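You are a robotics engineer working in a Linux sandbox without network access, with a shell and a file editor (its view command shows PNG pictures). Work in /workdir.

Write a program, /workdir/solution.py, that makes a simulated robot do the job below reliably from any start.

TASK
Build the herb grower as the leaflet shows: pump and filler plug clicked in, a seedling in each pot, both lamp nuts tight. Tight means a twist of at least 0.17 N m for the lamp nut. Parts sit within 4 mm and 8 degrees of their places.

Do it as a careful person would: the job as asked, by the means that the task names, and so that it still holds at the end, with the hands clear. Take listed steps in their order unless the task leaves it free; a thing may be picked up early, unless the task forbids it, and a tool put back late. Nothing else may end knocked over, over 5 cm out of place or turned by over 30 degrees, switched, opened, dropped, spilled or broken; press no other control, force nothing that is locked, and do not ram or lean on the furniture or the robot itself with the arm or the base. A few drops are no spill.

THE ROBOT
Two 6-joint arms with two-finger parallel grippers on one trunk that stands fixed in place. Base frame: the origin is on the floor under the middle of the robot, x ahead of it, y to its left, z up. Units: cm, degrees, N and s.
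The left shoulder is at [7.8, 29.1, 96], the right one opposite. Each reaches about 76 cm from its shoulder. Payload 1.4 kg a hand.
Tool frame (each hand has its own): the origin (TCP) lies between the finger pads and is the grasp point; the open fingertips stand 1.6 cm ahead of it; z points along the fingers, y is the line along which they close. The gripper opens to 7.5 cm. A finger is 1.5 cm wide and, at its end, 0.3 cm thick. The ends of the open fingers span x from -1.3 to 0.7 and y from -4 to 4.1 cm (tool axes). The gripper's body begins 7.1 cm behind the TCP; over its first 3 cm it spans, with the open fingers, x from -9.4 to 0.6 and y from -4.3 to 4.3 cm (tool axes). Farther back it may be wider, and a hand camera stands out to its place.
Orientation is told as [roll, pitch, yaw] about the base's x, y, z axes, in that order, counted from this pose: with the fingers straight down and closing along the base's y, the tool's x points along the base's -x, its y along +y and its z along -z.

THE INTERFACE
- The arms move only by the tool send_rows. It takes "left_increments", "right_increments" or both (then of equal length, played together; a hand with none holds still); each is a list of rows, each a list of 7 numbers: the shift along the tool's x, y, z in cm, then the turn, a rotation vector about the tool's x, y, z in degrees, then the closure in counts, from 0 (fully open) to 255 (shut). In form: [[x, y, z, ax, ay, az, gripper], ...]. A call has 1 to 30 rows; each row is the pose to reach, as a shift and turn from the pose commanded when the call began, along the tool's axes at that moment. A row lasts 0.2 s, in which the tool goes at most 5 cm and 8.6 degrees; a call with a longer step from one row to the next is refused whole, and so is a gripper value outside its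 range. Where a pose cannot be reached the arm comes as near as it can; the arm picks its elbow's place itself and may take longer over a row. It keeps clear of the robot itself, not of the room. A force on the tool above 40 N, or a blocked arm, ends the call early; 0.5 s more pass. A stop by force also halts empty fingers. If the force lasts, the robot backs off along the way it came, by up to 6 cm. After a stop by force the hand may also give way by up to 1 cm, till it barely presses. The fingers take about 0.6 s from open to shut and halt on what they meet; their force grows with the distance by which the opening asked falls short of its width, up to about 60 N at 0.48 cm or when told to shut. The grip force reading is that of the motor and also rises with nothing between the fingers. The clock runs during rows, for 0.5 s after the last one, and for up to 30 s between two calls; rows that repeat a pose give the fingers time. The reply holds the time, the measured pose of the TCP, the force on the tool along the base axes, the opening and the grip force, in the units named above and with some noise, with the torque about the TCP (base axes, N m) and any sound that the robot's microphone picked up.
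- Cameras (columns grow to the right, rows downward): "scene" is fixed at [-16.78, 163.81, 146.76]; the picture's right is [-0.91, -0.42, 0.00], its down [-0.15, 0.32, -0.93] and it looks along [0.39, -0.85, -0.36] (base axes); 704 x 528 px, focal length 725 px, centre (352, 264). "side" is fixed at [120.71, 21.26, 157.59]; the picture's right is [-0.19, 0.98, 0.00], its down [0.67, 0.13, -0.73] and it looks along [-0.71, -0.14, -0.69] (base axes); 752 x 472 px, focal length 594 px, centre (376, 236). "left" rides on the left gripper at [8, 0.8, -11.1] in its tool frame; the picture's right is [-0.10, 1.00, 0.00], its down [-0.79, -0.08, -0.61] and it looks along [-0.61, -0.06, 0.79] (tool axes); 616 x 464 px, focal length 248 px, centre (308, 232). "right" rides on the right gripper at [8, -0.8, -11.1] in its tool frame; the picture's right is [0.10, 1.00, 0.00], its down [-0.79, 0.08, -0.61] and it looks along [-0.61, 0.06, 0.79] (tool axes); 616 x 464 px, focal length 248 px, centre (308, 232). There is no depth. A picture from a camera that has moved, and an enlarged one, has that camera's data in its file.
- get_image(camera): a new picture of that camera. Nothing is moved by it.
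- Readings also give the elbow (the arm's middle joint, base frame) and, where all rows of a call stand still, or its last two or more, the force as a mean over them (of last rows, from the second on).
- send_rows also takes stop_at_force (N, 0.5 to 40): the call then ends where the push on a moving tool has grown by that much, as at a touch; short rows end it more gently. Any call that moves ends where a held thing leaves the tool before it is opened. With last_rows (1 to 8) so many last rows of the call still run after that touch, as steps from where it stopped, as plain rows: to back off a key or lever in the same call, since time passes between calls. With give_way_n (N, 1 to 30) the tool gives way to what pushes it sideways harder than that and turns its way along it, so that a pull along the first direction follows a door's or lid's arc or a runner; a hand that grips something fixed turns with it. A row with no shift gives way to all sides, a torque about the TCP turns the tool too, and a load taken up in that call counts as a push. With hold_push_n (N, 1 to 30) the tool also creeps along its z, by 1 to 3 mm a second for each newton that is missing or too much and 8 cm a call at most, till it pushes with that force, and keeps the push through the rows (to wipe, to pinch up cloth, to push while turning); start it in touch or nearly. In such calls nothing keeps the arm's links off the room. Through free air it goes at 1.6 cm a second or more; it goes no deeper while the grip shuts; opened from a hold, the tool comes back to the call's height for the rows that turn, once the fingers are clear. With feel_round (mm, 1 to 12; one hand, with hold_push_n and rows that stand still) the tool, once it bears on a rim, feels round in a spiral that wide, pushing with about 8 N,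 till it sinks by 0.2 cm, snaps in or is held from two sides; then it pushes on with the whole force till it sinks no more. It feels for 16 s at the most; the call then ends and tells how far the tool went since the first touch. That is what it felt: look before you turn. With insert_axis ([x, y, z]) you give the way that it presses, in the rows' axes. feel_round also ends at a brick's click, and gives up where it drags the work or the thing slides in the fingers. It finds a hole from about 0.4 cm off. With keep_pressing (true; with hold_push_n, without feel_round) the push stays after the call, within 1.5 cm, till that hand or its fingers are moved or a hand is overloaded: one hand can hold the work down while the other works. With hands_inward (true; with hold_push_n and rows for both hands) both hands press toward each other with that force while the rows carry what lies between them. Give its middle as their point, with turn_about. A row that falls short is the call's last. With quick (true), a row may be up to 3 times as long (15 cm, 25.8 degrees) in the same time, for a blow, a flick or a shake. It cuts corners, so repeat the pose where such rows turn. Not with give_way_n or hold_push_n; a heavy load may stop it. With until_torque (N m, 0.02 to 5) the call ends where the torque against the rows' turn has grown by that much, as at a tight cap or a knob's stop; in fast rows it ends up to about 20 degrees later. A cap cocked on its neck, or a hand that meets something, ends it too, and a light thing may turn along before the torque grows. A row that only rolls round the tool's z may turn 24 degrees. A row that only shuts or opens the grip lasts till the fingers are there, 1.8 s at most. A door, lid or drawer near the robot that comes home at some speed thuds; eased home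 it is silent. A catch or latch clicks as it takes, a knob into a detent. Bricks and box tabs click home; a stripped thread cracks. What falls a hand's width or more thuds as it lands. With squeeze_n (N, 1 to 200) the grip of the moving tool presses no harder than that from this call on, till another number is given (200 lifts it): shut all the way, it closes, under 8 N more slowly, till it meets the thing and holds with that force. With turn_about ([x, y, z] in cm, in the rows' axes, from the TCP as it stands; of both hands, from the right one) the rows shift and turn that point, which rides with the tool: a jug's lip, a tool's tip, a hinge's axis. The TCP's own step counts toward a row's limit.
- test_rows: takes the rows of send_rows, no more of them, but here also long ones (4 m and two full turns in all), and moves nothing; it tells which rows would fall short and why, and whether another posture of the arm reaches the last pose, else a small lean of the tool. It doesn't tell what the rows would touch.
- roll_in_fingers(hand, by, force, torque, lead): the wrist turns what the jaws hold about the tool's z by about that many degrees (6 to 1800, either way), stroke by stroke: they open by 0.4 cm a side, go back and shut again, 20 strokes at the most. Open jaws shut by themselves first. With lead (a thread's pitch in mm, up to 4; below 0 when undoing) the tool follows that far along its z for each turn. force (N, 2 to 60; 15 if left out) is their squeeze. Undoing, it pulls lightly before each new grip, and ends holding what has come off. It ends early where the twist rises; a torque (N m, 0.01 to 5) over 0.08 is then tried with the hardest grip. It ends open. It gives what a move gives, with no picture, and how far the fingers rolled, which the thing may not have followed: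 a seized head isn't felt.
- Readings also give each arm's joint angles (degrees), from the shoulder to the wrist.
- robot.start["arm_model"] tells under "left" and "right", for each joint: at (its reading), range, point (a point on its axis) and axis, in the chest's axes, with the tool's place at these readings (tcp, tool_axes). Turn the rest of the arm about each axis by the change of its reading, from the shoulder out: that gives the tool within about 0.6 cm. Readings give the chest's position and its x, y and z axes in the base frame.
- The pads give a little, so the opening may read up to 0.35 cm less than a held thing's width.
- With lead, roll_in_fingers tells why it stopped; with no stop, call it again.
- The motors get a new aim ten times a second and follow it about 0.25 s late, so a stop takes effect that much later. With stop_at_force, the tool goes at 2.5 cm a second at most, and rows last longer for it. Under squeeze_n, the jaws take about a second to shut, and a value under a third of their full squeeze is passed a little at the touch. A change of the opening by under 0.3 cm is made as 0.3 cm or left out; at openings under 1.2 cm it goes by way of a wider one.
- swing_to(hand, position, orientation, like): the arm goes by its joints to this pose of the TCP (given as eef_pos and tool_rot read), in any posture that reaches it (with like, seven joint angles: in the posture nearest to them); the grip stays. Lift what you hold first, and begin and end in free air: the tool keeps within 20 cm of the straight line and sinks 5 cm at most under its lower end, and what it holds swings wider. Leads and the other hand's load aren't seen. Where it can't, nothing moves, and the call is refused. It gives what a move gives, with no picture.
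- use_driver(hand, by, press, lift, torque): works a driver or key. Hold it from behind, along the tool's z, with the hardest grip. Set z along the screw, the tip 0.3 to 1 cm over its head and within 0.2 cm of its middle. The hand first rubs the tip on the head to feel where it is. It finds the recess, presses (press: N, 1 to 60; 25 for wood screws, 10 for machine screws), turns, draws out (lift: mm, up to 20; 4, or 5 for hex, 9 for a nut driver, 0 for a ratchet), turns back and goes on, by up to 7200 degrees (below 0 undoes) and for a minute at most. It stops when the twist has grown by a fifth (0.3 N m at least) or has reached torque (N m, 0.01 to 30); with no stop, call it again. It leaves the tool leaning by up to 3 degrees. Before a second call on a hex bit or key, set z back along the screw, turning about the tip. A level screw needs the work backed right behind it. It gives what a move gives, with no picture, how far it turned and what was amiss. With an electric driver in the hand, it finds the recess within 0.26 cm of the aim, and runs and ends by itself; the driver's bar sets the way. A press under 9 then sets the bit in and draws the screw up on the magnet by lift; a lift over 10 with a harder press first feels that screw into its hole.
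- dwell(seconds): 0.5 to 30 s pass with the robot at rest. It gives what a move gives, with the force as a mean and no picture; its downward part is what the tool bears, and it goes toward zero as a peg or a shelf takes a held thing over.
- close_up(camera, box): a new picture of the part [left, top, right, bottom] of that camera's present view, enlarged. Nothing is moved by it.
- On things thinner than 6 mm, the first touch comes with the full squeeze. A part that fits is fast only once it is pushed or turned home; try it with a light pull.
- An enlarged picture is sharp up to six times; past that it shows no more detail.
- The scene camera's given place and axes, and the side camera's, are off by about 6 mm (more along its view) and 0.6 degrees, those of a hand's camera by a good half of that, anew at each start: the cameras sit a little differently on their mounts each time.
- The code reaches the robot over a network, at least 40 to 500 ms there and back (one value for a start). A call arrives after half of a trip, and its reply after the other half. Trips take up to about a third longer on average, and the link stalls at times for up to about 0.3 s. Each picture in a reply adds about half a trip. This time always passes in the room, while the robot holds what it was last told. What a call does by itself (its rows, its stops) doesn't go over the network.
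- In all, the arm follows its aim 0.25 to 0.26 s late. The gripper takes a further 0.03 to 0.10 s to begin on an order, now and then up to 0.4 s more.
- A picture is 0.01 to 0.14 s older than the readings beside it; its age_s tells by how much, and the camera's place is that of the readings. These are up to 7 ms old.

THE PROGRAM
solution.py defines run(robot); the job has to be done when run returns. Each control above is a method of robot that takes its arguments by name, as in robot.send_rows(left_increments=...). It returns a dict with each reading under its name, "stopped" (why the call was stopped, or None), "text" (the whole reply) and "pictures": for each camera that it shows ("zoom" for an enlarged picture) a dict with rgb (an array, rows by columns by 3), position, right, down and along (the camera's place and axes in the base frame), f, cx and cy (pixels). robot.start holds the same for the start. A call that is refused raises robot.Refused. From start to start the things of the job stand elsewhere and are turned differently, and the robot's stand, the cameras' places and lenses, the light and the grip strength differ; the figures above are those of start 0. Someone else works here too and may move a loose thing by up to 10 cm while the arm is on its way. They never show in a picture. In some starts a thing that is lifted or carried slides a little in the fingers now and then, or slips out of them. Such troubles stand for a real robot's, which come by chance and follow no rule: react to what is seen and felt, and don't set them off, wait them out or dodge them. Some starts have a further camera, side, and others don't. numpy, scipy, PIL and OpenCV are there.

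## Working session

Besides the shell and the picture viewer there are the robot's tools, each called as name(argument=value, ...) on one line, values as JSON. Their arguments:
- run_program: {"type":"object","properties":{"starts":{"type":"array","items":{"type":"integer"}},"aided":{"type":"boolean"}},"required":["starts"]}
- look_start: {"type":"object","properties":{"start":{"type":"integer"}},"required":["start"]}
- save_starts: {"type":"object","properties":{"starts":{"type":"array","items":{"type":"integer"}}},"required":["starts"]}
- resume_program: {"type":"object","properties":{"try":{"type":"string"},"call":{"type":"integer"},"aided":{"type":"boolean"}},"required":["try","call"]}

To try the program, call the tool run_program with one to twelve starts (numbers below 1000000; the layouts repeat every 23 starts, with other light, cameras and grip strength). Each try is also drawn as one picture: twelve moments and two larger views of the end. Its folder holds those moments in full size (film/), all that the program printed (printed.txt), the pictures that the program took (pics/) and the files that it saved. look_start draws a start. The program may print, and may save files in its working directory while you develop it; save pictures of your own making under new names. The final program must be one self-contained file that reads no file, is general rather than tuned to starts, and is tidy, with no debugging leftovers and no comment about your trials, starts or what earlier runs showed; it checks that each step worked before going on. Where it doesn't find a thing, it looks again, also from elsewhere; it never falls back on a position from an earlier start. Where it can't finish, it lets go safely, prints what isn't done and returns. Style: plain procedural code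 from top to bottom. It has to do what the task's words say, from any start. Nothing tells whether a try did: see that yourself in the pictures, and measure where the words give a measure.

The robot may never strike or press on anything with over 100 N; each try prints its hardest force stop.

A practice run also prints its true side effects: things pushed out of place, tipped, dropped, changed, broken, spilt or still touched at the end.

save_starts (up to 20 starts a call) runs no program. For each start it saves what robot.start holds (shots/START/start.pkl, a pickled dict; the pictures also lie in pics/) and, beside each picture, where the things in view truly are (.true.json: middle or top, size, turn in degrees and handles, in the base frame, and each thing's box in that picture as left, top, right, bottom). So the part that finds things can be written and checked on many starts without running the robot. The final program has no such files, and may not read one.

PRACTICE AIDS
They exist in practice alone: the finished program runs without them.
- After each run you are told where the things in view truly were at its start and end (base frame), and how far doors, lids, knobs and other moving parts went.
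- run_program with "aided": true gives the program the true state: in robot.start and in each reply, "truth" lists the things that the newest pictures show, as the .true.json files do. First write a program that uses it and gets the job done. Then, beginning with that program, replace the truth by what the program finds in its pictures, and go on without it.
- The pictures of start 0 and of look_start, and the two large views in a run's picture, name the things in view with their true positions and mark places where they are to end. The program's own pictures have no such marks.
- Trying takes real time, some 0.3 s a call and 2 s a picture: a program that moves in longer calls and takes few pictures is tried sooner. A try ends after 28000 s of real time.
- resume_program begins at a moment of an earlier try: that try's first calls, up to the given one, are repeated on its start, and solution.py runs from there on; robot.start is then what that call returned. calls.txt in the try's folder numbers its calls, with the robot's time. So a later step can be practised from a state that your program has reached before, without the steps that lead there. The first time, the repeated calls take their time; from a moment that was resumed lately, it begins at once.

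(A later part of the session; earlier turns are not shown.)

```bash
cd /workdir && ls && wc -l src/*.py && ls runs | tail -15 && pkill -f mem.txt; for s in 0 1 2; do echo "=== $s"; grep -nE "TROUBLE|take |fingers|END|STOP" runs/038_start$s/log.txt | cut -c1-220 | tail -60; done
```

```text
__pycache__
dev
pics
runs
shots
solution.py
src
start0
tmp
   172 src/arms.py
   130 src/calib.py
   187 src/find.py
   123 src/fit.py
   125 src/geo.py
   135 src/ground.py
    44 src/hand.py
   148 src/job.py
   140 src/kin.py
    32 src/parts.py
   315 src/plan.py
   248 src/seat.py
    81 src/see.py
   346 src/skills.py
    19 src/survey.py
  2245 total
038_start0
038_start1
038_start10
038_start11
038_start12
038_start2
038_start3
038_start5
038_start6
038_start7
038_start8
038_start9
mock0
mock4
mock5
=== 0
213:[262 438s] take seedling left 20.42 [ 46.2  -14.77  78.19] tilt 0 tool [ 0.37 -0.34 -0.87] rest False
220:[270 457s]    fingers 2.82 4.7 [-1.55  1.48  0.12]
227:[278 470s]    fingers 3.72 0.1 [ 0.02 -0.07  0.43]
231:[281 472s] take seedling left 21.3 [ 40.98 -21.98  78.19] tilt 0 tool [ 0.48 -0.42 -0.77] rest False
238:[289 490s]    fingers 2.91 4.9 [-0.57  1.09  0.05]
239:[290 491s]    fingers 2.91 5.0 [-0.06 -0.21  0.5 ]
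246:[298 504s]    fingers 3.69 0.0 [-1.11  0.32  0.38]
250:[301 506s] take seedling right 20.08 [ 37.6  -27.64  77.29] tilt 0 tool [ 0.24 -0.44 -0.87] rest False
256:[309 526s]    fingers 2.88 4.5 [-0.34 -0.25 -0.06]
257:[310 527s]    fingers 2.88 4.9 [-0.6  -0.6   0.22]
263:[317 539s]    fingers 3.78 0.0 [-1.76 -1.48 -0.35]
267:[320 541s] take seedling right 21.92 [ 66.82 -31.11  77.3 ] tilt 0 tool [ 0.52 -0.25 -0.82] rest False
272:    STOP stopped in row 1 (right hand): the held thing left the tool; the commanded pose is now the measured one
273:[327 556s]    fingers 2.7 2.2 [ 0.2  0.3 -0.1]
280:[335 569s]    fingers 3.72 0.1 [0.83 0.49 0.4 ]
291:[338 570s] take post right 42.83 [ 60.59 -17.51  76.36] tilt 90 tool [ 0.42 -0.   -0.91] rest [43.83  1.48 75.53]
296:[344 592s]    fingers 1.32 59.2 [-2.66 -0.87  0.31]
297:[345 593s]    fingers 1.32 59.6 [-1.53 -0.8   0.16]
301:[351 605s]    fingers 2.79 0.0 [-0.58 -0.9   0.44]
303:[353 607s] take post left 23.65 [42.26  9.83 75.53] tilt 89 tool [ 0.1  -0.56 -0.82] rest False
309:[361 623s]    fingers 1.32 55.5 [ 0.05 -0.07  0.32]
310:[362 624s]    fingers 1.32 55.6 [-0.15 -0.17 -0.05]
318:[375 646s]    fingers 2.13 0.0 [-0.68  0.02  0.34]
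329:[378 648s] take post right 43.55 [ 60.58 -23.96  76.35] tilt 90 tool [ 0.42 -0.   -0.91] rest [ 39.87 -33.04  74.63]
336:[387 674s]    fingers 1.32 55.1 [-0.28 -0.15  0.04]
337:[388 675s]    fingers 1.32 54.7 [-0.05  0.05  0.02]
342:[395 684s]    fingers 2.82 0.0 [0.26 0.07 0.95]
344:[397 686s] take post right 25.91 [ 48.43 -34.    74.63] tilt 89 tool [ 0.01  0.   -1.  ] rest False
349:[403 692s]    fingers 1.29 60.1 [1.63 0.03 0.57]
350:[404 693s]    fingers 1.29 59.9 [1.11 0.09 0.88]
358:[417 713s]    fingers 2.1 0.0 [0.3  0.27 0.2 ]
368:[427 736s]    fingers 2.28 59.7 [-1.13 -0.52  1.48]
369:[428 737s]    fingers 2.28 59.4 [ 0.19 -0.18  2.28]
374:[435 747s]    fingers 3.78 0.2 [-1.98  0.03  0.29]
381:[446 763s] take bar right 40.15 [63.08  5.41 75.66] tilt 0 tool [ 0.17  0.69 -0.71] rest False
386:[452 772s]    fingers 3.72 60.4 [-3.38 -1.48  0.83]
387:[453 773s]    fingers 3.72 59.7 [-1.56 -1.    0.65]
400:[473 802s]    fingers 4.62 0.1 [-0.34 -0.09  0.09]
404:[476 803s] take nut left 22.32 [39.7  -8.17 75.44] tilt 0 tool [ 0.13 -0.63 -0.77] rest False
410:[484 823s]    fingers 2.37 59.5 [-0.75  1.26  1.43]
411:[485 824s]    fingers 2.37 59.8 [-0.11  0.32  0.26]
421:[502 857s]    fingers 3.15 0.1 [ 0.33 -0.19 -0.21]
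432:[520 900s]    fingers 3.72 0.1 [-2.31 -0.95 -0.77]
440:[534 937s]    fingers 3.72 0.0 [ 1.13 -0.29  0.02]
447:    STOP stopped in row 11 (left hand): the held thing left the tool; the commanded pose is now the measured one
448:[548 975s] TROUBLE stopped in row 11 (left hand): the held thing left the tool; the commanded pose is now the measured one
457:[563 1012s]    fingers 2.28 56.8 [-0.96  0.27 -0.24]
458:[564 1013s]    fingers 2.28 56.3 [-1.19  0.09  0.05]
463:[569 1017s]    fingers 3.78 0.1 [ 2.   -0.63  1.89]
467:[572 1018s] take nut right 24.07 [ 61.54 -39.09  74.54] tilt 0 tool [ 0.62 -0.17 -0.77] rest False
474:[581 1033s]    fingers 2.28 58.4 [-0.86 -0.2   1.1 ]
475:[582 1034s]    fingers 2.28 58.0 [-0.94 -0.02  0.98]
485:[599 1063s]    fingers 3.09 0.1 [-1.15 -0.99 -0.3 ]
496:[617 1103s]    fingers 3.75 0.2 [0.37 0.35 0.32]
504:[631 1137s]    fingers 3.75 0.1 [-1.71 -1.73  0.01]
512:[645 1172s]    fingers 3.75 0.1 [-2.82 -2.77 -0.25]
516:[652 1183s]    fingers 2.34 59.6 [-0.05 -0.34  1.05]
517:[653 1183s]    fingers 2.34 60.0 [-1.27 -1.01  0.74]
531:[667 1194s]    fingers 3.75 0.1 [-1.77 -1.47  0.57]
534:[672 1202s] END 0
=== 1
122:[145 252s]    fingers 4.41 0.1 [-1.53  0.24 -0.06]
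125:[154 263s] take deck left 24.8 [63.59 34.12 76.29] tilt 0 tool [ 0.42 -0.   -0.91] rest False
130:[160 278s]    fingers 2.92 54.1 [-4.05 -0.38  0.42]
131:[161 278s]    fingers 2.92 54.3 [-2.33 -0.31  0.13]
148:[189 323s]    fingers 3.71 0.0 [-0.02  0.29  0.07]
152:[192 324s] take plug left 19.25 [50.23 42.46 75.66] tilt 0 tool [ 0. -0. -1.] rest False
158:[199 338s]    fingers 2.79 54.1 [0.51 0.58 0.81]
159:[200 339s]    fingers 2.79 53.4 [0.18 0.38 1.1 ]
195:[251 443s]    fingers 3.69 0.1 [ 1.54 -0.94  0.65]
199:[254 444s] take pot left 19.4 [40.54 56.05 76.  ] tilt 0 tool [ 0.29 -0.31 -0.91] rest False
206:[262 464s]    fingers 4.46 8.9 [-0.03 -0.37  0.16]
207:[263 465s]    fingers 4.46 9.1 [-0.5  -0.58 -0.13]
213:[271 480s]    fingers 5.36 0.1 [ 0.39 -0.25  0.23]
217:[274 481s] take pot left 18.8 [39.23 30.   76.91] tilt 0 tool [ 0.21 -0.27 -0.94] rest False
224:[282 497s]    fingers 4.39 12.5 [-0.22  0.06  0.13]
225:[283 498s]    fingers 4.39 12.3 [-0.32 -0.14  0.  ]
232:[291 510s]    fingers 5.4 0.0 [ 2.58 -1.7   0.35]
236:[294 512s] take pot left 19.55 [35.37 42.01 75.79] tilt 75 tool [ 0.57 -0.1  -0.82] rest False
241:[300 526s]    fingers 4.52 13.3 [ 0.29 -0.16 -0.15]
242:[301 526s]    fingers 4.52 14.1 [ 0.22 -0.13  0.06]
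248:[309 539s]    fingers 5.33 0.1 [1.4  0.18 0.38]
252:[312 541s] take pot left 19.35 [35.01 19.13 75.8 ] tilt 74 tool [ 0.41 -0.09 -0.91] rest False
257:[318 554s]    fingers 4.52 13.2 [ 0.42 -0.26 -0.15]
258:[319 554s]    fingers 4.52 13.4 [0.14 0.11 0.03]
264:[327 567s]    fingers 5.32 0.1 [-2.43 -1.1   0.8 ]
268:[330 569s] take seedling left 20.14 [ 37.77 -19.37  77.22] tilt 0 tool [ 0.35 -0.36 -0.87] rest False
275:[338 590s]    fingers 2.9 4.9 [-0.47  0.74  0.12]
276:[339 590s]    fingers 2.9 3.9 [-0.08 -0.43  0.55]
282:[347 604s]    fingers 3.71 0.1 [1.   0.02 0.33]
286:[350 605s] take seedling right 21.02 [ 40.38 -33.52  78.13] tilt 0 tool [ 0.48 -0.43 -0.77] rest False
292:[358 625s]    fingers 2.89 4.6 [-0.76 -0.42  0.14]
293:[359 626s]    fingers 2.89 4.6 [-0.63 -0.4   0.09]
300:[368 640s]    fingers 3.69 0.0 [-0.65 -1.35  0.19]
304:[371 641s] take seedling right 19.25 [ 41.71 -43.4   77.23] tilt 0 tool [ 0.19 -0.38 -0.91] rest False
311:    STOP stopped in row 1 (right hand): the held thing left the tool; the commanded pose is now the measured one
312:[380 661s]    fingers 2.57 0.0 [ 0.9  0.3 -0.4]
313:[381 662s]    fingers 2.57 0.0 [ 0.15  0.07 -0.37]
314:[382 663s]    fingers 4.49 0.0 [-0.02 -0.04 -0.21]
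315:[382 663s] TROUBLE the fingers missed the seedling
316:Trouble with the seedling: the fingers missed the seedling
322:[390 674s] take seedling right 19.25 [ 41.72 -43.36  77.21] tilt 0 tool [ 0.33 -0.26 -0.91] rest False
324:[392 685s] TROUBLE the seedling isn't where it was
330:[400 697s] take seedling right 19.29 [ 41.7  -43.42  77.37] tilt 0 tool [ 0.37  0.23 -0.9 ] rest False
335:[406 713s]    fingers 2.79 4.4 [ 0.09 -0.1  -0.02]
336:    STOP stopped in row 2 (right hand): the held thing left the tool; the commanded pose is now the measured one
337:[408 715s] TROUBLE stopped in row 2 (right hand): the held thing left the tool; the commanded pose is now the measured one
339:[410 718s]    fingers 4.39 0.0 [-0.1   0.28 -0.07]
343:[419 728s] take seedling right 20.51 [ 60.01 -34.48  78.12] tilt 0 tool [ 0.4  -0.14 -0.91] rest False
349:[426 744s]    fingers 2.89 4.9 [ 0.86 -0.13 -0.04]
350:[427 745s]    fingers 2.89 5.3 [-1.09  0.35  0.16]
357:[436 758s]    fingers 3.68 0.1 [-0.52 -0.21  0.79]
361:[439 760s] TROUBLE no way was found to get the seedling to its seat
375:[471 818s] TROUBLE the seedling can't be found
390:[504 876s] TROUBLE the seedling can't be found
404:[538 935s] TROUBLE the seedling can't be found
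421:[566 989s] TROUBLE the seedling can't be found
435:[596 1040s] TROUBLE the seedling can't be found
449:[628 1094s] TROUBLE the seedling can't be found
464:[662 1151s] TROUBLE the seedling can't be found
467:[663 1160s] END 4
=== 2
89:[111 223s]    fingers 4.22 0.0 [-1.25 -1.31  1.42]
91:[113 225s] take pump left 18.55 [47.57 44.64 77.11] tilt 0 tool [ 0.09  0.01 -1.  ] rest False
97:[120 240s]    fingers 2.64 49.7 [-1.68 -0.3   0.42]
98:[121 241s]    fingers 2.64 49.5 [-0.91 -0.17  0.12]
109:[136 270s]    fingers 3.63 0.1 [ 2.92 -1.54 -0.48]
113:[139 273s] take deck left 24.96 [64.48 34.44 76.45] tilt 0 tool [ 0.48 -0.13 -0.87] rest False
118:[145 287s]    fingers 2.85 53.8 [-1.67  0.11  1.35]
119:[146 288s]    fingers 2.88 53.5 [1.42 0.68 1.9 ]
128:[160 311s]    fingers 3.78 0.1 [-1.4   1.02 -0.18]
132:[163 312s] take plug left 19.17 [44.14 40.24 75.78] tilt 0 tool [ 0.04 -0.08 -1.  ] rest False
138:[170 329s]    fingers 2.88 56.3 [0.39 0.14 0.37]
139:[171 330s]    fingers 2.88 56.1 [-0.1  -0.02  0.1 ]
150:[187 364s]    fingers 3.66 0.0 [-0.94  0.79 -0.9 ]
154:[190 366s] take pot left 19.4 [40.27 29.64 77.02] tilt 0 tool [ 0.31 -0.29 -0.91] rest False
159:[196 386s]    fingers 4.43 8.4 [-0.12  0.04  0.39]
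160:[197 387s]    fingers 4.43 7.9 [0.47 0.09 0.37]
166:[204 400s]    fingers 5.36 0.0 [-0.4   0.47 -0.11]
170:[207 402s] take pot left 18.79 [42.58 13.24 77.02] tilt 0 tool [ 0.29 -0.18 -0.94] rest False
176:[214 418s]    fingers 4.43 8.2 [-0.19 -0.15  0.17]
177:[215 419s]    fingers 4.43 8.6 [0.08 0.26 0.1 ]
183:[223 434s]    fingers 5.33 0.0 [ 0.24 -0.33  1.08]
187:[226 436s] take pot left 18.21 [53.37 36.03 77.02] tilt 0 tool [ 0.07 -0.05 -1.  ] rest False
192:[232 453s]    fingers 4.5 13.9 [-1.69 -0.2   0.27]
193:[233 454s]    fingers 4.5 13.7 [-1.34 -0.4  -0.08]
200:[241 468s]    fingers 5.39 0.1 [-2.2   0.69 -0.16]
204:[244 469s] take pot left 19.18 [53.38 56.17 76.12] tilt 0 tool [ 0.33 -0.09 -0.94] rest False
209:[250 484s]    fingers 4.37 11.6 [-0.06 -0.05  0.  ]
210:[251 485s]    fingers 4.37 11.8 [ 0.32  0.76 -0.18]
217:[260 501s]    fingers 5.36 0.1 [-1.43  0.05  0.66]
221:[263 503s] take seedling right 21.69 [ 40.89 -39.64  75.53] tilt 80 tool [-0.02  0.5  -0.87] rest False
226:[270 528s]    fingers 2.88 4.1 [-0.66  0.3   0.24]
227:[271 529s]    fingers 2.88 4.1 [-0.19  0.24  0.17]
234:[281 548s]    fingers 3.78 0.1 [ 1.18  1.25 -0.03]
238:[284 550s] take seedling right 20.97 [ 36.31 -25.85  77.33] tilt 0 tool [ 0.3  -0.57 -0.77] rest False
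242:    STOP stopped in row 1 (right hand): the held thing left the tool; the commanded pose is now the measured one
243:[290 569s]    fingers 2.7 0.0 [0.  0.7 0. ]
244:[291 570s]    fingers 4.4 0.0 [-0.02  0.18  0.15]
245:[291 570s] TROUBLE the fingers missed the seedling
246:Trouble with the seedling: the fingers missed the seedling
258:[322 629s] take seedling right 20.97 [ 36.25 -25.93  77.33] tilt 0 tool [ 0.31  0.56 -0.77] rest False
263:[328 648s]    fingers 2.73 0.0 [0.39 0.03 0.46]
264:[329 649s]    fingers 4.43 0.0 [-0.46  0.29  0.44]
265:[329 649s] TROUBLE the fingers missed the seedling
266:Trouble with the seedling: the fingers missed the seedling
279:[361 705s] take seedling right 21.22 [ 50.85 -44.83  77.33] tilt 0 tool [ 0.37 -0.53 -0.77] rest False
286:[369 731s]    fingers 2.88 4.5 [-0.29 -0.09  0.03]
287:[370 732s]    fingers 2.88 4.1 [-0.48  0.32  0.41]
295:[380 749s]    fingers 3.69 0.0 [-1.09 -1.21  0.08]
310:[411 808s] take seedling right 20.23 [ 56.6  -43.67  77.33] tilt 0 tool [ 0.42 -0.02 -0.91] rest False
316:[418 828s]    fingers 2.76 3.0 [ 0.28 -0.02  0.52]
323:[426 842s]    fingers 3.75 0.1 [-1.04 -0.79 -0.46]
340:[457 903s] TROUBLE the seedling can't be found
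352:[487 968s] TROUBLE the seedling can't be found
363:[519 1032s] TROUBLE the seedling can't be found
378:[553 1103s] TROUBLE the seedling can't be found
387:[581 1160s] TROUBLE the seedling can't be found
399:[611 1219s] TROUBLE the seedling can't be found
412:[643 1284s] TROUBLE the seedling can't be found
424:[677 1349s] TROUBLE the seedling can't be found
427:[678 1362s] END 4
```

```bash
cd /workdir && cat src/arms.py src/skills.py
```

```text
# ---------------------------------------------------------------- where an arm truly is

JOB = {}
ARMS = {}

# An arm's faults: joint zeros, sag per N m, backlash, the slack of joint 5, the trim and the camera's seat.
# The trim is a shift and turn of the whole arm, made by the joints, that takes out most of what the zeros do to the tool.
ZEROS, SAG, LASH, SLACK, TRIM, SEAT = (slice(a, b) for a, b in ((0, 6), (6, 12), (12, 18), (18, 19), (19, 25), (25, 31)))
USUAL_FAULTS = np.r_[[0] * 6, 0, 0.044, 0.04, 0.34, 0.33, 0.3, -0.1, [-0.045] * 5, 0.15, 0.08, 0, -0.18, 0, -0.72, [0] * 7]
FAULT_DOUBT = np.r_[1, 0.7, 0.7, [3.5] * 3, [0.008] * 3, [0.08] * 3, [0.03] * 6, 0.05, [0.12] * 3, [0.15] * 3, [0.3] * 6]
TRIM_PER_ZERO = np.array([[0, 0, 0.46, 0.41, 0, 0], [0, 0, 0, 0, -0.142, 0.079], [0, 0, 0.18, -0.081, 0, 0],
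                          [0, 0, 0, 0, 0, 0], [0, -0.88, -0.33, 0, 0, 0], [-1, 0, 0, 0, -0.246, 0]])
MOST_TRIM = 8.6


class Trouble(Exception):
    """A step that didn't go as it should."""


def begin(robot):
    JOB.clear()
    JOB.update(robot=robot, scene=[dict(kind="trunk", shape=TRUNK, T=pose())], lenses={}, lost={}, clicked=False, attempt=0)
    for camera, picture in robot.start["pictures"].items():
        JOB["lenses"][camera] = dict(lens_of(picture), T=camera_read(picture), gain=np.ones(3, np.float32))
    for hand in HANDS:
        read = pose_read(hand, robot.start)
        ARMS[hand] = dict(command=read, aim=read, lead=np.zeros(6), way=np.zeros(6), counts=0, load=None, faults=USUAL_FAULTS.copy(),
                          mount=inv(read) @ camera_read(robot.start["pictures"][hand]))
    note(robot.start)


def lens_of(picture):
    return dict(f=picture["f"], centre=np.array([picture["cx"], picture["cy"]]) - 0.5, size=np.array(picture["rgb"].shape[1::-1]))


def camera_read(picture):
    axes = np.array([picture["right"], picture["down"], picture["along"]]).T
    return pose(picture["position"], Rotation.from_matrix(axes).as_matrix())


def joint_errors(hand, q, way):
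    """How far the joints are from their readings, and how that changes with each of the arm's faults."""
    T, places, axes = chain(hand, q)
    centres = np.array([places[1], (places[1] + places[2]) / 2, (places[2] + places[3]) / 2,
                        places[4] + 5 * axes[4], places[4], apply(T, [-4.2, 0, -9])])
    borne = np.triu(np.tile([0, 1.5, 1.0, 0.45, 0.4, 0.7], (6, 1))) * 0.0981
    levers = borne @ centres - borne.sum(1)[:, None] * places
    torques = axes[:, 1] * levers[:, 0] - axes[:, 0] * levers[:, 1]
    trimming = np.linalg.inv(np.c_[np.radians(np.cross(axes, ARM_BASE[hand] - places)), axes].T)
    trim = trimming @ ARMS[hand]["faults"][TRIM]
    worst = np.abs(trim).argmax()
    effects = np.c_[np.eye(6), np.diag(torques), np.diag(way), np.eye(6)[4] * np.tanh(torques / 0.1),
                    trimming * MOST_TRIM / max(MOST_TRIM, abs(trim[worst])), np.zeros((6, 6))]
    errors = effects @ ARMS[hand]["faults"]
    if abs(trim[worst]) > MOST_TRIM:
        effects[:, TRIM] -= np.outer(trim / trim[worst], effects[worst, TRIM])
    return errors, effects


def readings_for(hand, true, way=np.zeros(6)):
    q = true
    for _ in range(4):
        q = np.maximum(true - joint_errors(hand, q, way)[0], JOINT_LOW - 1)
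    return q


def seat_of(hand):
    seat = ARMS[hand]["faults"][SEAT]
    return pose(seat[:3], turn(seat[3:]))


def note(reply):
    """Take a reply's readings, and work out where the arms and their loads truly are."""
    JOB["reply"] = reply
    JOB["clicked"] |= any(line.startswith("heard") and ("snap" in line or "click" in line) for line in reply["text"].split("\n"))
    for hand, arm in ARMS.items():
        q = joints_read(hand, reply)
        true = q + joint_errors(hand, q, arm["way"])[0]
        arm.update(q=q, true=true, read=pose_read(hand, reply), width=reply[hand + "_grip_width"],
                   force=np.array(reply.get(hand + "_mean force", reply[hand + "_ft_force"])),
                   moment=np.array(reply[hand + "_moment"]))
        arm["mend"] = chain(hand, true)[0] @ inv(chain(hand, q)[0])
        arm["T"] = arm["mend"] @ arm["read"]
        if arm["load"]:
            arm["load"]["T"] = arm["T"] @ arm["grasp"]


def ask(control, **arguments):
    reply = getattr(JOB["robot"], control)(**arguments)
    note(reply)
    return reply


def reach(hand, T, margin=3.0):
    """True joint angles for a true tool pose, or None where they or their readings would be out of range."""
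    q = joints_for(hand, T)
    least = leeway(q).min()
    if margin < least < margin + MOST_TRIM:
        least = leeway(q - joint_errors(hand, q, np.zeros(6))[0]).min()
    return q if least > margin else None


def robot_bodies(hand):
    return arm_bodies(hand, ARMS[hand]["true"], ARMS[hand]["width"])


# ---------------------------------------------------------------- moving an arm

def counts_for(width):
    return int(np.clip(round((7.5 - width) * 34.3), 0, 255))


def commands_for(hand, path):
    """The poses to command for a path of true joint angles."""
    arm = ARMS[hand]
    commands = []
    for before, q in zip([arm["true"]] + path, path):
        arm["way"] = np.clip(arm["way"] + (q - before) / 0.4, -1, 1)
        commands.append(chain(hand, readings_for(hand, q, arm["way"]))[0])
    arm["aim"] = chain(hand, path[-1])[0]
    return commands


def in_steps(start, poses, length=4.8, degrees=8.4):
    """The poses, with more between them wherever a step would be longer than allowed."""
    steps = []
    for A, B in zip([start] + poses, poses):
        count = max(1, math.ceil(max(np.divide(gap(A, B), (length, degrees)))))
        steps += [between(A, B, (i + 1) / count) for i in range(count)]
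    return steps


def send(commands, **options):
    """Play commanded poses for one hand or both."""
    most = 25 if options.get("quick") else 8.4
    commands = {hand: in_steps(ARMS[hand]["command"], poses, 4.8, most) for hand, poses in commands.items()}
    count = max(map(len, commands.values()))
    for first in range(0, count, 30):
        rows = {}
        for hand, poses in commands.items():
            arm = ARMS[hand]
            batch = [poses[min(i, len(poses) - 1)] for i in range(first, min(first + 30, count))]
            steps = [inv(arm["command"]) @ T for T in batch]
            rows[hand + "_increments"] = [[*D[:3, 3].tolist(), *turn_of(D).tolist(), arm["counts"]] for D in steps]
            arm["command"] = batch[-1]
        stopped = ask("send_rows", **rows, **options)["stopped"]
        if stopped:
            for hand in commands:
                anchor(hand)
            raise Trouble(stopped)


def anchor(hand):
    """Command an arm to stand where it is, so that its commanded pose is known again."""
    arm, reply = ARMS[hand], JOB["reply"]
    arm.update(command=arm["read"], aim=arm["T"], lead=np.zeros(6))
    with contextlib.suppress(JOB["robot"].Refused):
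        ask("swing_to", hand=hand, position=reply[hand + "_eef_pos"], orientation=reply[hand + "_tool_rot"],
            like=reply[hand + "_joint angles"])


def follow(hand, path, **options):
    send({hand: commands_for(hand, path)}, **options)


def by_joints(hand, a, b, length=3.5, degrees=7.0):
    """A path that turns all joints evenly from one set of angles to another."""
    poses = [chain(hand, a + (b - a) * s)[0] for s in np.linspace(0, 1, 5)]
    count = max(1, math.ceil(4 * np.max([np.divide(gap(A, B), (length, degrees)) for A, B in zip(poses, poses[1:])])))
    return [a + (b - a) * (i + 1) / count for i in range(count)]


# ---------------------------------------------------------------- fine moves

# The joints' stiffness in N m a radian, and the angles by which their friction can hold them off their aim.
STIFFNESS = np.array([80.0, 80.0, 80.0, 10.0, 10.0, 10.0])
STICKING = np.array([0.3, 0.3, 0.5, 0.7, 0.7, 0.6])


def led(hand, T):
    """The pose to aim at: as far beyond the one wanted as the joints' friction has been found to need."""
    lead = ARMS[hand]["lead"]
    return pose(T[:3, 3] + lead[:3], turn(lead[3:]) @ T[:3, :3])


def miss_of(hand, T):
    return np.r_[T[:3, 3] - ARMS[hand]["T"][:3, 3], turn_of(T @ inv(ARMS[hand]["T"]))]


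def glide(hand, T, step=1.0):
    follow(hand, path_through(hand, in_steps(ARMS[hand]["aim"], [led(hand, T)], step, 6)))
    return miss_of(hand, T)


def home_in(hand, T, within, tries=4):
    for _ in range(tries):
        miss = glide(hand, T)
        say('   home', miss, ARMS[hand]["force"])  # DEV
        if np.all(np.abs(miss) < within * np.array([1, 1, 1.5, 8, 8, 8])):
            return
        ARMS[hand]["lead"] += 0.7 * np.clip(miss, -0.5, 0.5)


def lift(hand, rise):
    """Raise a hand, as far as it can go of the way asked."""
    ARMS[hand]["lead"] = np.zeros(6)
    for share in (1, 0.7, 0.4):
        above = over(hand, ARMS[hand]["T"], share * rise)
        if above is not None:
            glide(hand, above)
            return


def set_fingers(hand, width, squeeze=200):
    arm = ARMS[hand]
    arm["counts"] = counts_for(width)
    for _ in range(4):
        before = arm["width"]
        with contextlib.suppress(Trouble):
            send({hand: [arm["command"]]}, squeeze_n=squeeze)
        say('   fingers', arm["width"], JOB["reply"][hand + "_grip_force"], arm["force"])  # DEV
        if min(abs(arm["width"] - before), abs(arm["width"] - width)) < 0.12:
            return


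def shut_on(hand, kind):
    """Shut the fingers on a part. On a seedling they are told to go hardly beyond its width, so that they can't crush it."""
    set_fingers(hand, WIDTHS[kind] - (0.22 if kind == "seedling" else 1), SQUEEZES[kind])


def grips(hand, kind):
    return -0.6 < ARMS[hand]["width"] - WIDTHS[kind] < 0.35 and JOB["reply"][hand + "_grip_force"] > 0.6


def bearing(hand, q, point, force):
    """How far the joints have to be asked beyond where they are, to push with a force at a point."""
    _, places, axes = chain(hand, q)
    return np.degrees(np.cross(axes, point - places) @ force / 100 / STIFFNESS)


def press(hand, T, point, force):
    """Bear straight down on a point from a tool pose, then ease off."""
    q, = path_through(hand, [T])
    beyond = bearing(hand, q, point, -force * UP)
    follow(hand, [q + share * beyond for share in (0.3, 0.53, 0.77, 1, 1, 1, 0.5, 0.5 / force)])
    say(' pressed', force, miss_of(hand, T), ARMS[hand]["force"], JOB["clicked"])  # DEV


# ---------------------------------------------------------------- close looks

def look(cameras, points, margin):
    """Enlarged views of some points and what is round them, from those of the cameras that have any in their picture."""
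    return [take(camera, np.vstack([points + margin * nudge for nudge in ALL_NUDGES[:, :3]])) for camera in cameras
            for view in [camera_now(camera)] if in_picture(view, *project(view, points), 10).any()]


def corners_of(body):
    return apply(body["T"], body["shape"]["skin"])


def grower():
    """The tank and all that has been built onto it. Each has its seat, which is its pose in the tank's frame."""
    return [body for body in JOB["scene"] if "seat" in body]


def whole_grower():
    """The grower as a group to be fitted, with each part put back on its seat."""
    T = of_kind("tank")[0]["T"]
    for body in grower():
        body["T"] = T @ body["seat"]
    return grower(), (0.15, 0.15, 0.03, 0.02, 0.02, 0.6), T


def refit(views, groups, reaches=(0.5, 0.25, 0.12), steady=False):
    """Fit bodies anew, but let none that is round spin about its axis."""
    round_ones = [(body, body["T"]) for group in groups for body in group[0] if SYMMETRY.get(body["kind"], 180) < 90]
    lines = fit(views, groups, JOB["scene"], reaches, steady)
    for body, before in round_ones:
        body["T"] = body["T"] @ pose(R=turn(-turn_of(inv(before) @ body["T"]) * UP))
    if not steady: shot(views, lines); say('  refit', *['%s n%d m%.2f w%.2f %s |' % (g[0][0]['kind'], g[0][0]['seen'], g[0][0]['match'], g[0][0]['weakest'], truly(g[0][0])) for g in groups])  # DEV


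def sight(hand, body):
    """Look closely at a loose part and correct its pose. It is given up as lost if it isn't there."""
    doubt = (0.4, 0.4, 0.03, 1, 1, 4) if body["square"] else (0.4, 0.4, 0.1, 5, 5, 5)
    refit(look([hand], corners_of(body), 1.5), [alone(body, *doubt)], (0.9, 0.5, 0.25, 0.12))
    if body["weakest"] < 0.45 * 0.85 ** JOB["attempt"]:
        lose(body)
        raise Trouble("the %s isn't where it was" % body["kind"])


def lose(body):
    forget(body)
    body.pop("seat", None)
    JOB["lost"][body["kind"]] = middle_of(body)


def follow_slip(hand, views):
    """See whether a load has slid or swung between the fingers since it was taken, and leave it where it fits best."""
    arm, body = ARMS[hand], ARMS[hand]["load"]
    pad = arm["T"] @ pose(PAD * UP)

    def tried(T, doubt, reaches):
        body["T"] = T
        refit(views, [([body], doubt, pad)], reaches, True)
        return body["match"] * body["seen"] / (body["seen"] + 15), body["T"]
    held = tried(arm["T"] @ arm["taken"], FIRM_HOLD, (0.4, 0.25, 0.12))[0]
    last = arm["T"] @ arm["grasp"]
    step = min(20, 90 / np.linalg.norm(corners_of(body) - pad[:3, 3], axis=1).max())
    best, T = 0, last
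    for slide, swing in itertools.product((0, 0.9), sorted(step * np.arange(-4, 5), key=abs)):
        if max(best, held - 0.1) < 0.7 and abs(swing) < 45:
            start = shifted(about(pad[:3, 3], swing * pad[:3, 1]) @ last, -slide * UP)
            best, T = max((best, T), tried(start, LOOSE_HOLD, (1.0, 0.6, 0.3, 0.12)), key=lambda result: result[0])
    say('  slip? held %.2f best %.2f' % (held, best), gap(T, arm["T"] @ arm["taken"]))  # DEV
    if best > held + 0.06:
        arm["taken"] = inv(arm["T"]) @ T
    body["T"] = arm["T"] @ arm["taken"]


def measure(hand, points, host=None):
    """Find how a load sits in the hand, and where the part of the grower stands that is to take it."""
    arm, body = ARMS[hand], ARMS[hand]["load"]
    if not grips(hand, body["kind"]):
        raise Trouble("the %s has left the fingers" % body["kind"])
    views = look(HANDS if host else [hand], points, 12 if body["kind"] == "deck" else 4)
    groups = [([body], FIRM_HOLD, arm["T"] @ pose(PAD * UP))]
    if host:
        refit(views, [whole_grower()], (1.0, 0.5, 0.25), True)
        groups.append(alone(host, 0.1, 0.1, 0.02, 0.01, 0.01, 0.3))
    follow_slip(hand, views)
    refit(views, groups, (0.35, 0.2, 0.12))
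    arm["grasp"] = inv(arm["T"]) @ body["T"]


# ---------------------------------------------------------------- taking and putting

# How far a load may be from where it is believed to be in the fingers, along and about the tool's axes.
FIRM_HOLD, LOOSE_HOLD = (0.12, 0.06, 0.12, 1, 2, 1), (0.6, 0.06, 0.6, 1.5, 12, 1.5)


def pick(hand, body, T):
    arm, kind = ARMS[hand], body["kind"]
    hold = inv(body["T"]) @ T
    park(other_of(hand))
    arm["counts"] = counts_for(opening_for(kind, False))
    hover(hand, T, 5)
    sight(hand, body)
    if max(np.divide(gap(T, body["T"] @ hold), (0.4, 4))) > 1 and \
            crowding(hand, body["T"] @ hold, 5, opening_for(kind, False), world_for(hand)) == np.inf:
        raise Trouble("the %s lies otherwise than it seemed to" % kind)
    T = body["T"] @ hold
    home_in(hand, pose(0.6 * T[:3, 3] + 0.4 * arm["T"][:3, 3], T[:3, :3]), 0.2)
    home_in(hand, T, 0.1, 3)
    shut_on(hand, kind)
    if not grips(hand, kind):
        set_fingers(hand, opening_for(kind, False))
        lose(body)
        raise Trouble("the fingers missed the %s" % kind)
    off = pose(-PAD * UP) @ inv(arm["T"]) @ T @ pose(PAD * UP)
    grasp = pose(PAD * UP + off[:3, 3] * [1, 0, 1], turn(turn_of(off) * [0, 1, 0])) @ pose(-PAD * UP) @ inv(hold)
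    arm.update(load=body, grasp=grasp, taken=grasp)
    lift(hand, 5)


def carry(hand, station, seated):
    """Bring a load over a place, turned as suits the arm best. Gives that turn."""
    arm, kind = ARMS[hand], ARMS[hand]["load"]["kind"]
    world, rise = world_with(hand, arm["load"], station), rise_of(kind, seated)
    tools = station @ spins_of(kind) @ inv(arm["grasp"])
    costs = [cost + (cost < np.inf and crowding(hand, shifted(T, 0.4 * UP), rise - 0.4, opening_for(kind, seated) - 0.3, world))
             for T, cost in zip(tools, awkwardness(hand, tools))]
    if min(costs) == np.inf:
        raise Trouble("the %s can't be put there as it is held" % kind)
    hover(hand, tools[np.argmin(costs)], rise)
    return spins_of(kind)[np.argmin(costs)]


def offer(hand, station, host=None):
    """Bring a load over a place, told in the frame of its host if it has one, and look at it there.

    Gives the place, turned as the load is."""
    arm = ARMS[hand]
    for _ in range(3):
        place = host["T"] @ station if host else station
        spin, before = carry(hand, place, bool(host)), arm["grasp"]
        measure(hand, np.vstack([corners_of(arm["load"]), place[:3, 3] + 3 * UP]), host)
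        if max(np.divide(gap(inv(before), inv(arm["grasp"])), (0.4, 5))) < 1:
            break
    return station @ spin


def let_go(hand, rise, seated):
    arm = ARMS[hand]
    kind, arm["load"] = arm["load"]["kind"], None
    set_fingers(hand, opening_for(kind, seated))
    if arm["width"] < opening_for(kind, seated) - 0.4:
        set_fingers(hand, max(arm["width"] - 0.1, WIDTHS[kind] + 0.05))
    lift(hand, rise)


def set_down(hand, rest):
    arm, body = ARMS[hand], ARMS[hand]["load"]
    rest = offer(hand, rest)
    T = rest @ inv(arm["grasp"])
    home_in(hand, shifted(T, 0.8 * UP), 0.15)
    glide(hand, shifted(T, -0.1 * UP), 0.4)
    let_go(hand, 5, False)
    body.update(T=rest, square=True)
    sight(hand, body)


def set_down_anywhere(hand):
    """Put a load down at the nearest free place that the hand can get to."""
    arm, body = ARMS[hand], ARMS[hand]["load"]
    kind = body["kind"]

    def cost(rest):
        return awkwardness(hand, rest @ spins_of(kind) @ inv(arm["grasp"])).min() + math.dist(rest[:3, 3], arm["T"][:3, 3]) / 8
    for rest in sorted(free_rests(body, 80), key=cost)[:20]:
        with contextlib.suppress(Trouble):
            if arm["load"] and grips(hand, kind):
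                set_down(hand, rest)


def put_aside(body, away_from):
    for rest in free_rests(body, 60):
        plan = clearances(rest[None, :3, 3], away_from + grower(), 10)[0] > 9 and rest[2, 2] > 0.9 and plan_moves(body, rest, [])
        if plan and plan[3] < 25:
            pick(plan[0], body, plan[1])
            set_down(plan[0], rest)
            return


def clear_site(tank):
    """Move aside each nut that would be hard to get at once the lamp stands."""
    lamp = [dict(kind="lamp", shape=SHAPES[kind], T=tank["T"] @ pose([x, 0, height]))
            for kind, _, places, height, _ in STEPS if kind in ("post", "bar") for x in places]
    for nut in of_kind("nut"):
        now = plan_moves(nut, nut["T"], [])
        JOB["scene"] += lamp
        then = plan_moves(nut, nut["T"], [])
        del JOB["scene"][-len(lamp):]
        say('site', middle_of(nut), now and now[3], then and then[3])  # DEV
        if now and (not then or then[3] > max(now[3] + 8, 30)):
            put_aside(nut, [dict(tank, T=shifted(tank["T"], 10 * unit(tank["T"][:3, 3] * [1, 1, 0])))])


def plan_draw(bar, seat):
    """How best to hook the shut fingers behind the bar and draw it nearer: the hand, its two poses and the bar's last one."""
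    turns = np.array([pose(R=tool_turn(*angles)) for angles in itertools.product(range(-120, 121, 15), range(0, 51, 10), range(-50, 51, 10))])
    others = world_of([body for body in JOB["scene"] if body["kind"] not in ("table", "mat", "bar", "nut")], [])
    T, plans = bar["T"], []
    far = np.sign(T[:2, 1] @ T[:2, 3])
    for x in (-14.5, 0, 14.5):
        for pull in range(2, 11):
            drawn = T @ (about(np.array([-0.6 * x, 0, 0]), -np.degrees(far * pull / (1.6 * x)) * UP) if x else pose([0, -far * pull, 0]))
            if room_of([dict(bar, T=drawn)], others) < 0.5:
                break
            plan = plan_moves(bar, seat, [], drawn)
            tools = np.array([pose(apply(T, [x, far * y, 0.55])) @ turns @ pose(-1.55 * UP) for y in (3.3, 2.7 - pull)])
            for hand in HANDS:
                cost = awkwardness(hand, tools).sum(0) + 20 * (turns[:, :3, 2] @ T[:3, 1]) ** 2
                plans += [((plan[3] if plan else 70) + cost[i] / 2 - 2 * pull, hand, tools[:, i], drawn) for i in np.argsort(cost)[:6]]
    for cost, hand, tools, drawn in sorted(plans, key=lambda plan: plan[0]):
        world = world_with(hand, bar, shifted(T, -2 * UP))
        if cost < np.inf and sum(crowding(hand, tool, 4, 0, world) for tool in tools) < np.inf:
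            print('   draw', round(cost, 1), hand, tools[:, :3, 3].ravel(), tools[0, :3, 2], turn_of(drawn @ inv(T)), joints_for(hand, tools[0]).round())  # DEV
            return hand, *tools, drawn
    raise Trouble("the bar can't be drawn nearer")


def draw_bar(bar, seat):
    hand, behind, near, drawn = plan_draw(bar, seat)
    swept = [dict(bar, T=between(bar["T"], drawn, share)) for share in (0.3, 0.7, 1)]
    for nut in of_kind("nut"):
        if clearances(middle_of(nut)[None], swept, 5)[0] < 4:
            put_aside(nut, swept)
    park(other_of(hand))
    ARMS[hand]["counts"] = 250
    hover(hand, behind, 4)
    before = bar["T"]
    sight(hand, bar)
    if max(np.divide(gap(before, bar["T"]), (0.5, 2))) > 1:
        return
    home_in(hand, shifted(behind, 1.4 * UP), 0.2, 1)
    home_in(hand, behind, 0.2, 2)
    glide(hand, shifted(near, np.clip(glide(hand, near, 0.7)[:3], -1.2, 1.2) * [1, 1, 0.5]))
    say('pulled', miss_of(hand, near), ARMS[hand]["force"])  # DEV
    glide(hand, between(near, behind, 0.2))
    lift(hand, 4)
    bar["T"] = drawn
    refit([take(hand)], [alone(bar, 1.5, 1.5, 0.03, 0.1, 0.1, 6)], (2.5, 1.5, 0.8, 0.4, 0.2))


def bring(kind, seat):
    """Get a loose part into a hand so that it can be put on a seat, by way of other places if need be. Gives the hand."""
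    for _ in range(7):
        loose = sorted((body for body in of_kind(kind) if "seat" not in body), key=lambda body: math.dist(middle_of(body), seat[:3, 3]))
        plans = [(*plan, body) for body in loose for plan in [plan_moves(body, seat, [])] if plan]
        for body in loose:
            if all(plan[3] > (100 if kind == "bar" else 32 if body is loose[0] else 50) for plan in plans):
                plans += [(*plan, body) for plan in [plan_moves(body, seat, free_rests(body))] if plan]
        if plans:
            hand, T, rest, cost, body = min(plans, key=lambda plan: plan[3])
            say('take', kind, hand, cost, middle_of(body), 'tilt %d' % angle(body["T"][:3, 2], UP), 'tool', T[:3, 2], 'rest', rest is not None and rest[:3, 3])  # DEV
            pick(hand, body, T)
            if rest is None:
                return hand
            set_down(hand, rest)
        elif kind == "bar" and loose[0]["square"]:
            draw_bar(loose[0], seat)
        elif loose:
            lose(loose[0])
            break
    raise Trouble("no way was found to get the %s to its seat" % kind)
```

```bash
cd /workdir && cat dev/t24.py; python dev/t24.py 038_start0 326 327 328 | cut -c1-900; sed -n 265,282p runs/038_start0/log.txt | cut -c1-250
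```

```text
from lib import *
s,L=calls('runs/'+sys.argv[1])
for n in map(int,sys.argv[2:]):
    name,kw,r=L[n-1]
    print(n,name,{k:(v if not k.endswith('increments') else [[round(x,2) for x in row] for row in v][:3]+[len(v)]) for k,v in kw.items()})
    print('\n'.join('    '+l for l in r['text'].split('\n') if not l.startswith(('truth','chest')) and 'elbow' not in l and 'joint' not in l)[:1500])
326 send_rows {'right_increments': [[0.0, 0.0, 0.0, 0.0, 0.0, 0.0, 163], 1], 'squeeze_n': 5}
    time: 554.8
    left_eef_pos: [28.99, 31.75, 110.07]
    left_tool_rot: [-43.8, -25.4, 25.6]
    left_ft_force: [0.3, -0.2, 0.2]
    left_mean force: [0.31, 0.14, -0.09]
    left_moment: [0.03, -0.02, 0.01]
    left_grip_width: 3.69
    left_grip_force: 0.1
    right_eef_pos: [66.88, -31.12, 79.31]
    right_tool_rot: [4.2, -35.9, -30.0]
    right_ft_force: [-0.3, 0.4, -0.5]
    right_mean force: [-1.19, -0.13, 0.22]
    right_moment: [0.03, -0.02, 0.0]
    right_grip_width: 2.7
    right_grip_force: 1.9
    stopped in row 1 (right hand): the held thing left the tool; the commanded pose is now the measured one
327 swing_to {'hand': 'right', 'position': [66.88, -31.12, 79.31], 'orientation': [4.2, -35.9, -30.0], 'like': [0.9, 66.2, 0.0, 49.3, 30.8, 103.8, 25.4]}
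    time: 555.6
    left_eef_pos: [28.99, 31.74, 110.06]
    left_tool_rot: [-43.8, -25.4, 25.6]
    left_ft_force: [0.8, 0.0, 0.1]
    left_moment: [-0.01, -0.02, -0.01]
    left_grip_width: 3.69
    left_grip_force: 0.1
    right_eef_pos: [66.89, -31.16, 79.33]
    right_tool_rot: [4.2, -35.9, -30.0]
    right_ft_force: [0.2, 0.3, -0.1]
    right_moment: [0.02, 0.01, -0.01]
    right_grip_width: 2.7
    right_grip_force: 2.2
328 send_rows {'right_increments': [[-0.56, 0.07, -0.74, -0.03, -0.04, 0.0, 163], [-1.08, 0.12, -1.43, -0.05, -0.08, 0.02, 163], [-1.58, 0.16, -2.11, -0.05, -0.08, 0.02, 163], 6]}
    time: 557.4
    left_eef_pos: [28.99, 31.74, 110.06]
    left_tool_rot: [-43.8, -25.4, 25.6]
    left_ft_force: [0.6, -0.1, 0.0]
    left_moment: [-0.01, 0.05, -0.01]
    left_grip_width: 3.69
    left_grip_force: 0.1
    right_eef_pos: [66.72, -31.19, 83.62]
    right_tool_rot: [3.7, -35.2, -29.7]
    right_ft_force: [-2.4, -0.6, -1.1]
    right_moment: [0.02, 0.04, 0.03]
    right_grip_width: 2.7
    right_grip_force: 1.5
[320 541s] seat seedling [-0.1  -0.03  0.04] [-0.75  0.31  0.08]
[320 541s] kept STEP seedling
[320 541s] take seedling right 21.92 [ 66.82 -31.11  77.3 ] tilt 0 tool [ 0.52 -0.25 -0.82] rest False
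[322 549s]   refit seedling n192 m0.92 w0.80 err [ 0.22  0.05 -0.01] tilt 0.6/0 |
[323 551s]    home [-0.07 -0.   -0.43 -0.41  0.3  -0.26] [0.4 0.1 0.6]
[324 551s]    home [ 0.03  0.02 -0.06  0.12  0.22  0.04] [-6.  -0.1  0.7]
[325 552s]    home [-0.07  0.01 -0.1   0.14  0.11  0.12] [-2.1 -0.1  1.3]
    STOP stopped in row 1 (right hand): the held thing left the tool; the commanded pose is now the measured one
[327 556s]    fingers 2.7 2.2 [ 0.2  0.3 -0.1]
[328 557s] kept holding seedling
[331 562s]   slip? held 0.62 best 0.63 (0.23197424599730856, 0.594058549661312)
[331 562s]   refit seedling n185 m0.74 w0.81 err [0.09 0.11 0.03] tilt 1.3/1 | pot n196 m0.99 w0.96 err [ 0.16  0.09 -0.08] tilt 0.1/0 |
[332 565s]    home [ 0.02  0.   -0.5   0.03 -0.02  0.2 ] [0.  1.2 0.4]
[333 566s]    home [ 0.07  0.04  0.14  0.15  0.07 -0.02] [-4.5 -2.6 -0.2]
[334 568s] down [-0.06 -0.05 -0.01  0.02  0.21 -0.04] [ 0.6  1.  -0.1]
[335 569s]    fingers 3.72 0.1 [0.83 0.49 0.4 ]
[338 570s]   refit seedling n140 m0.67 w0.66 err [ 0.04  0.01 -0.11] tilt 0.9/0 | tank n183 m0.74 w0.80 err [ 0.17 -0.12 -0.09] tilt 0.1/0 |
[338 570s] seat seedling [ 0.14 -0.08  0.04] [-0.85 -0.    0.02]
```

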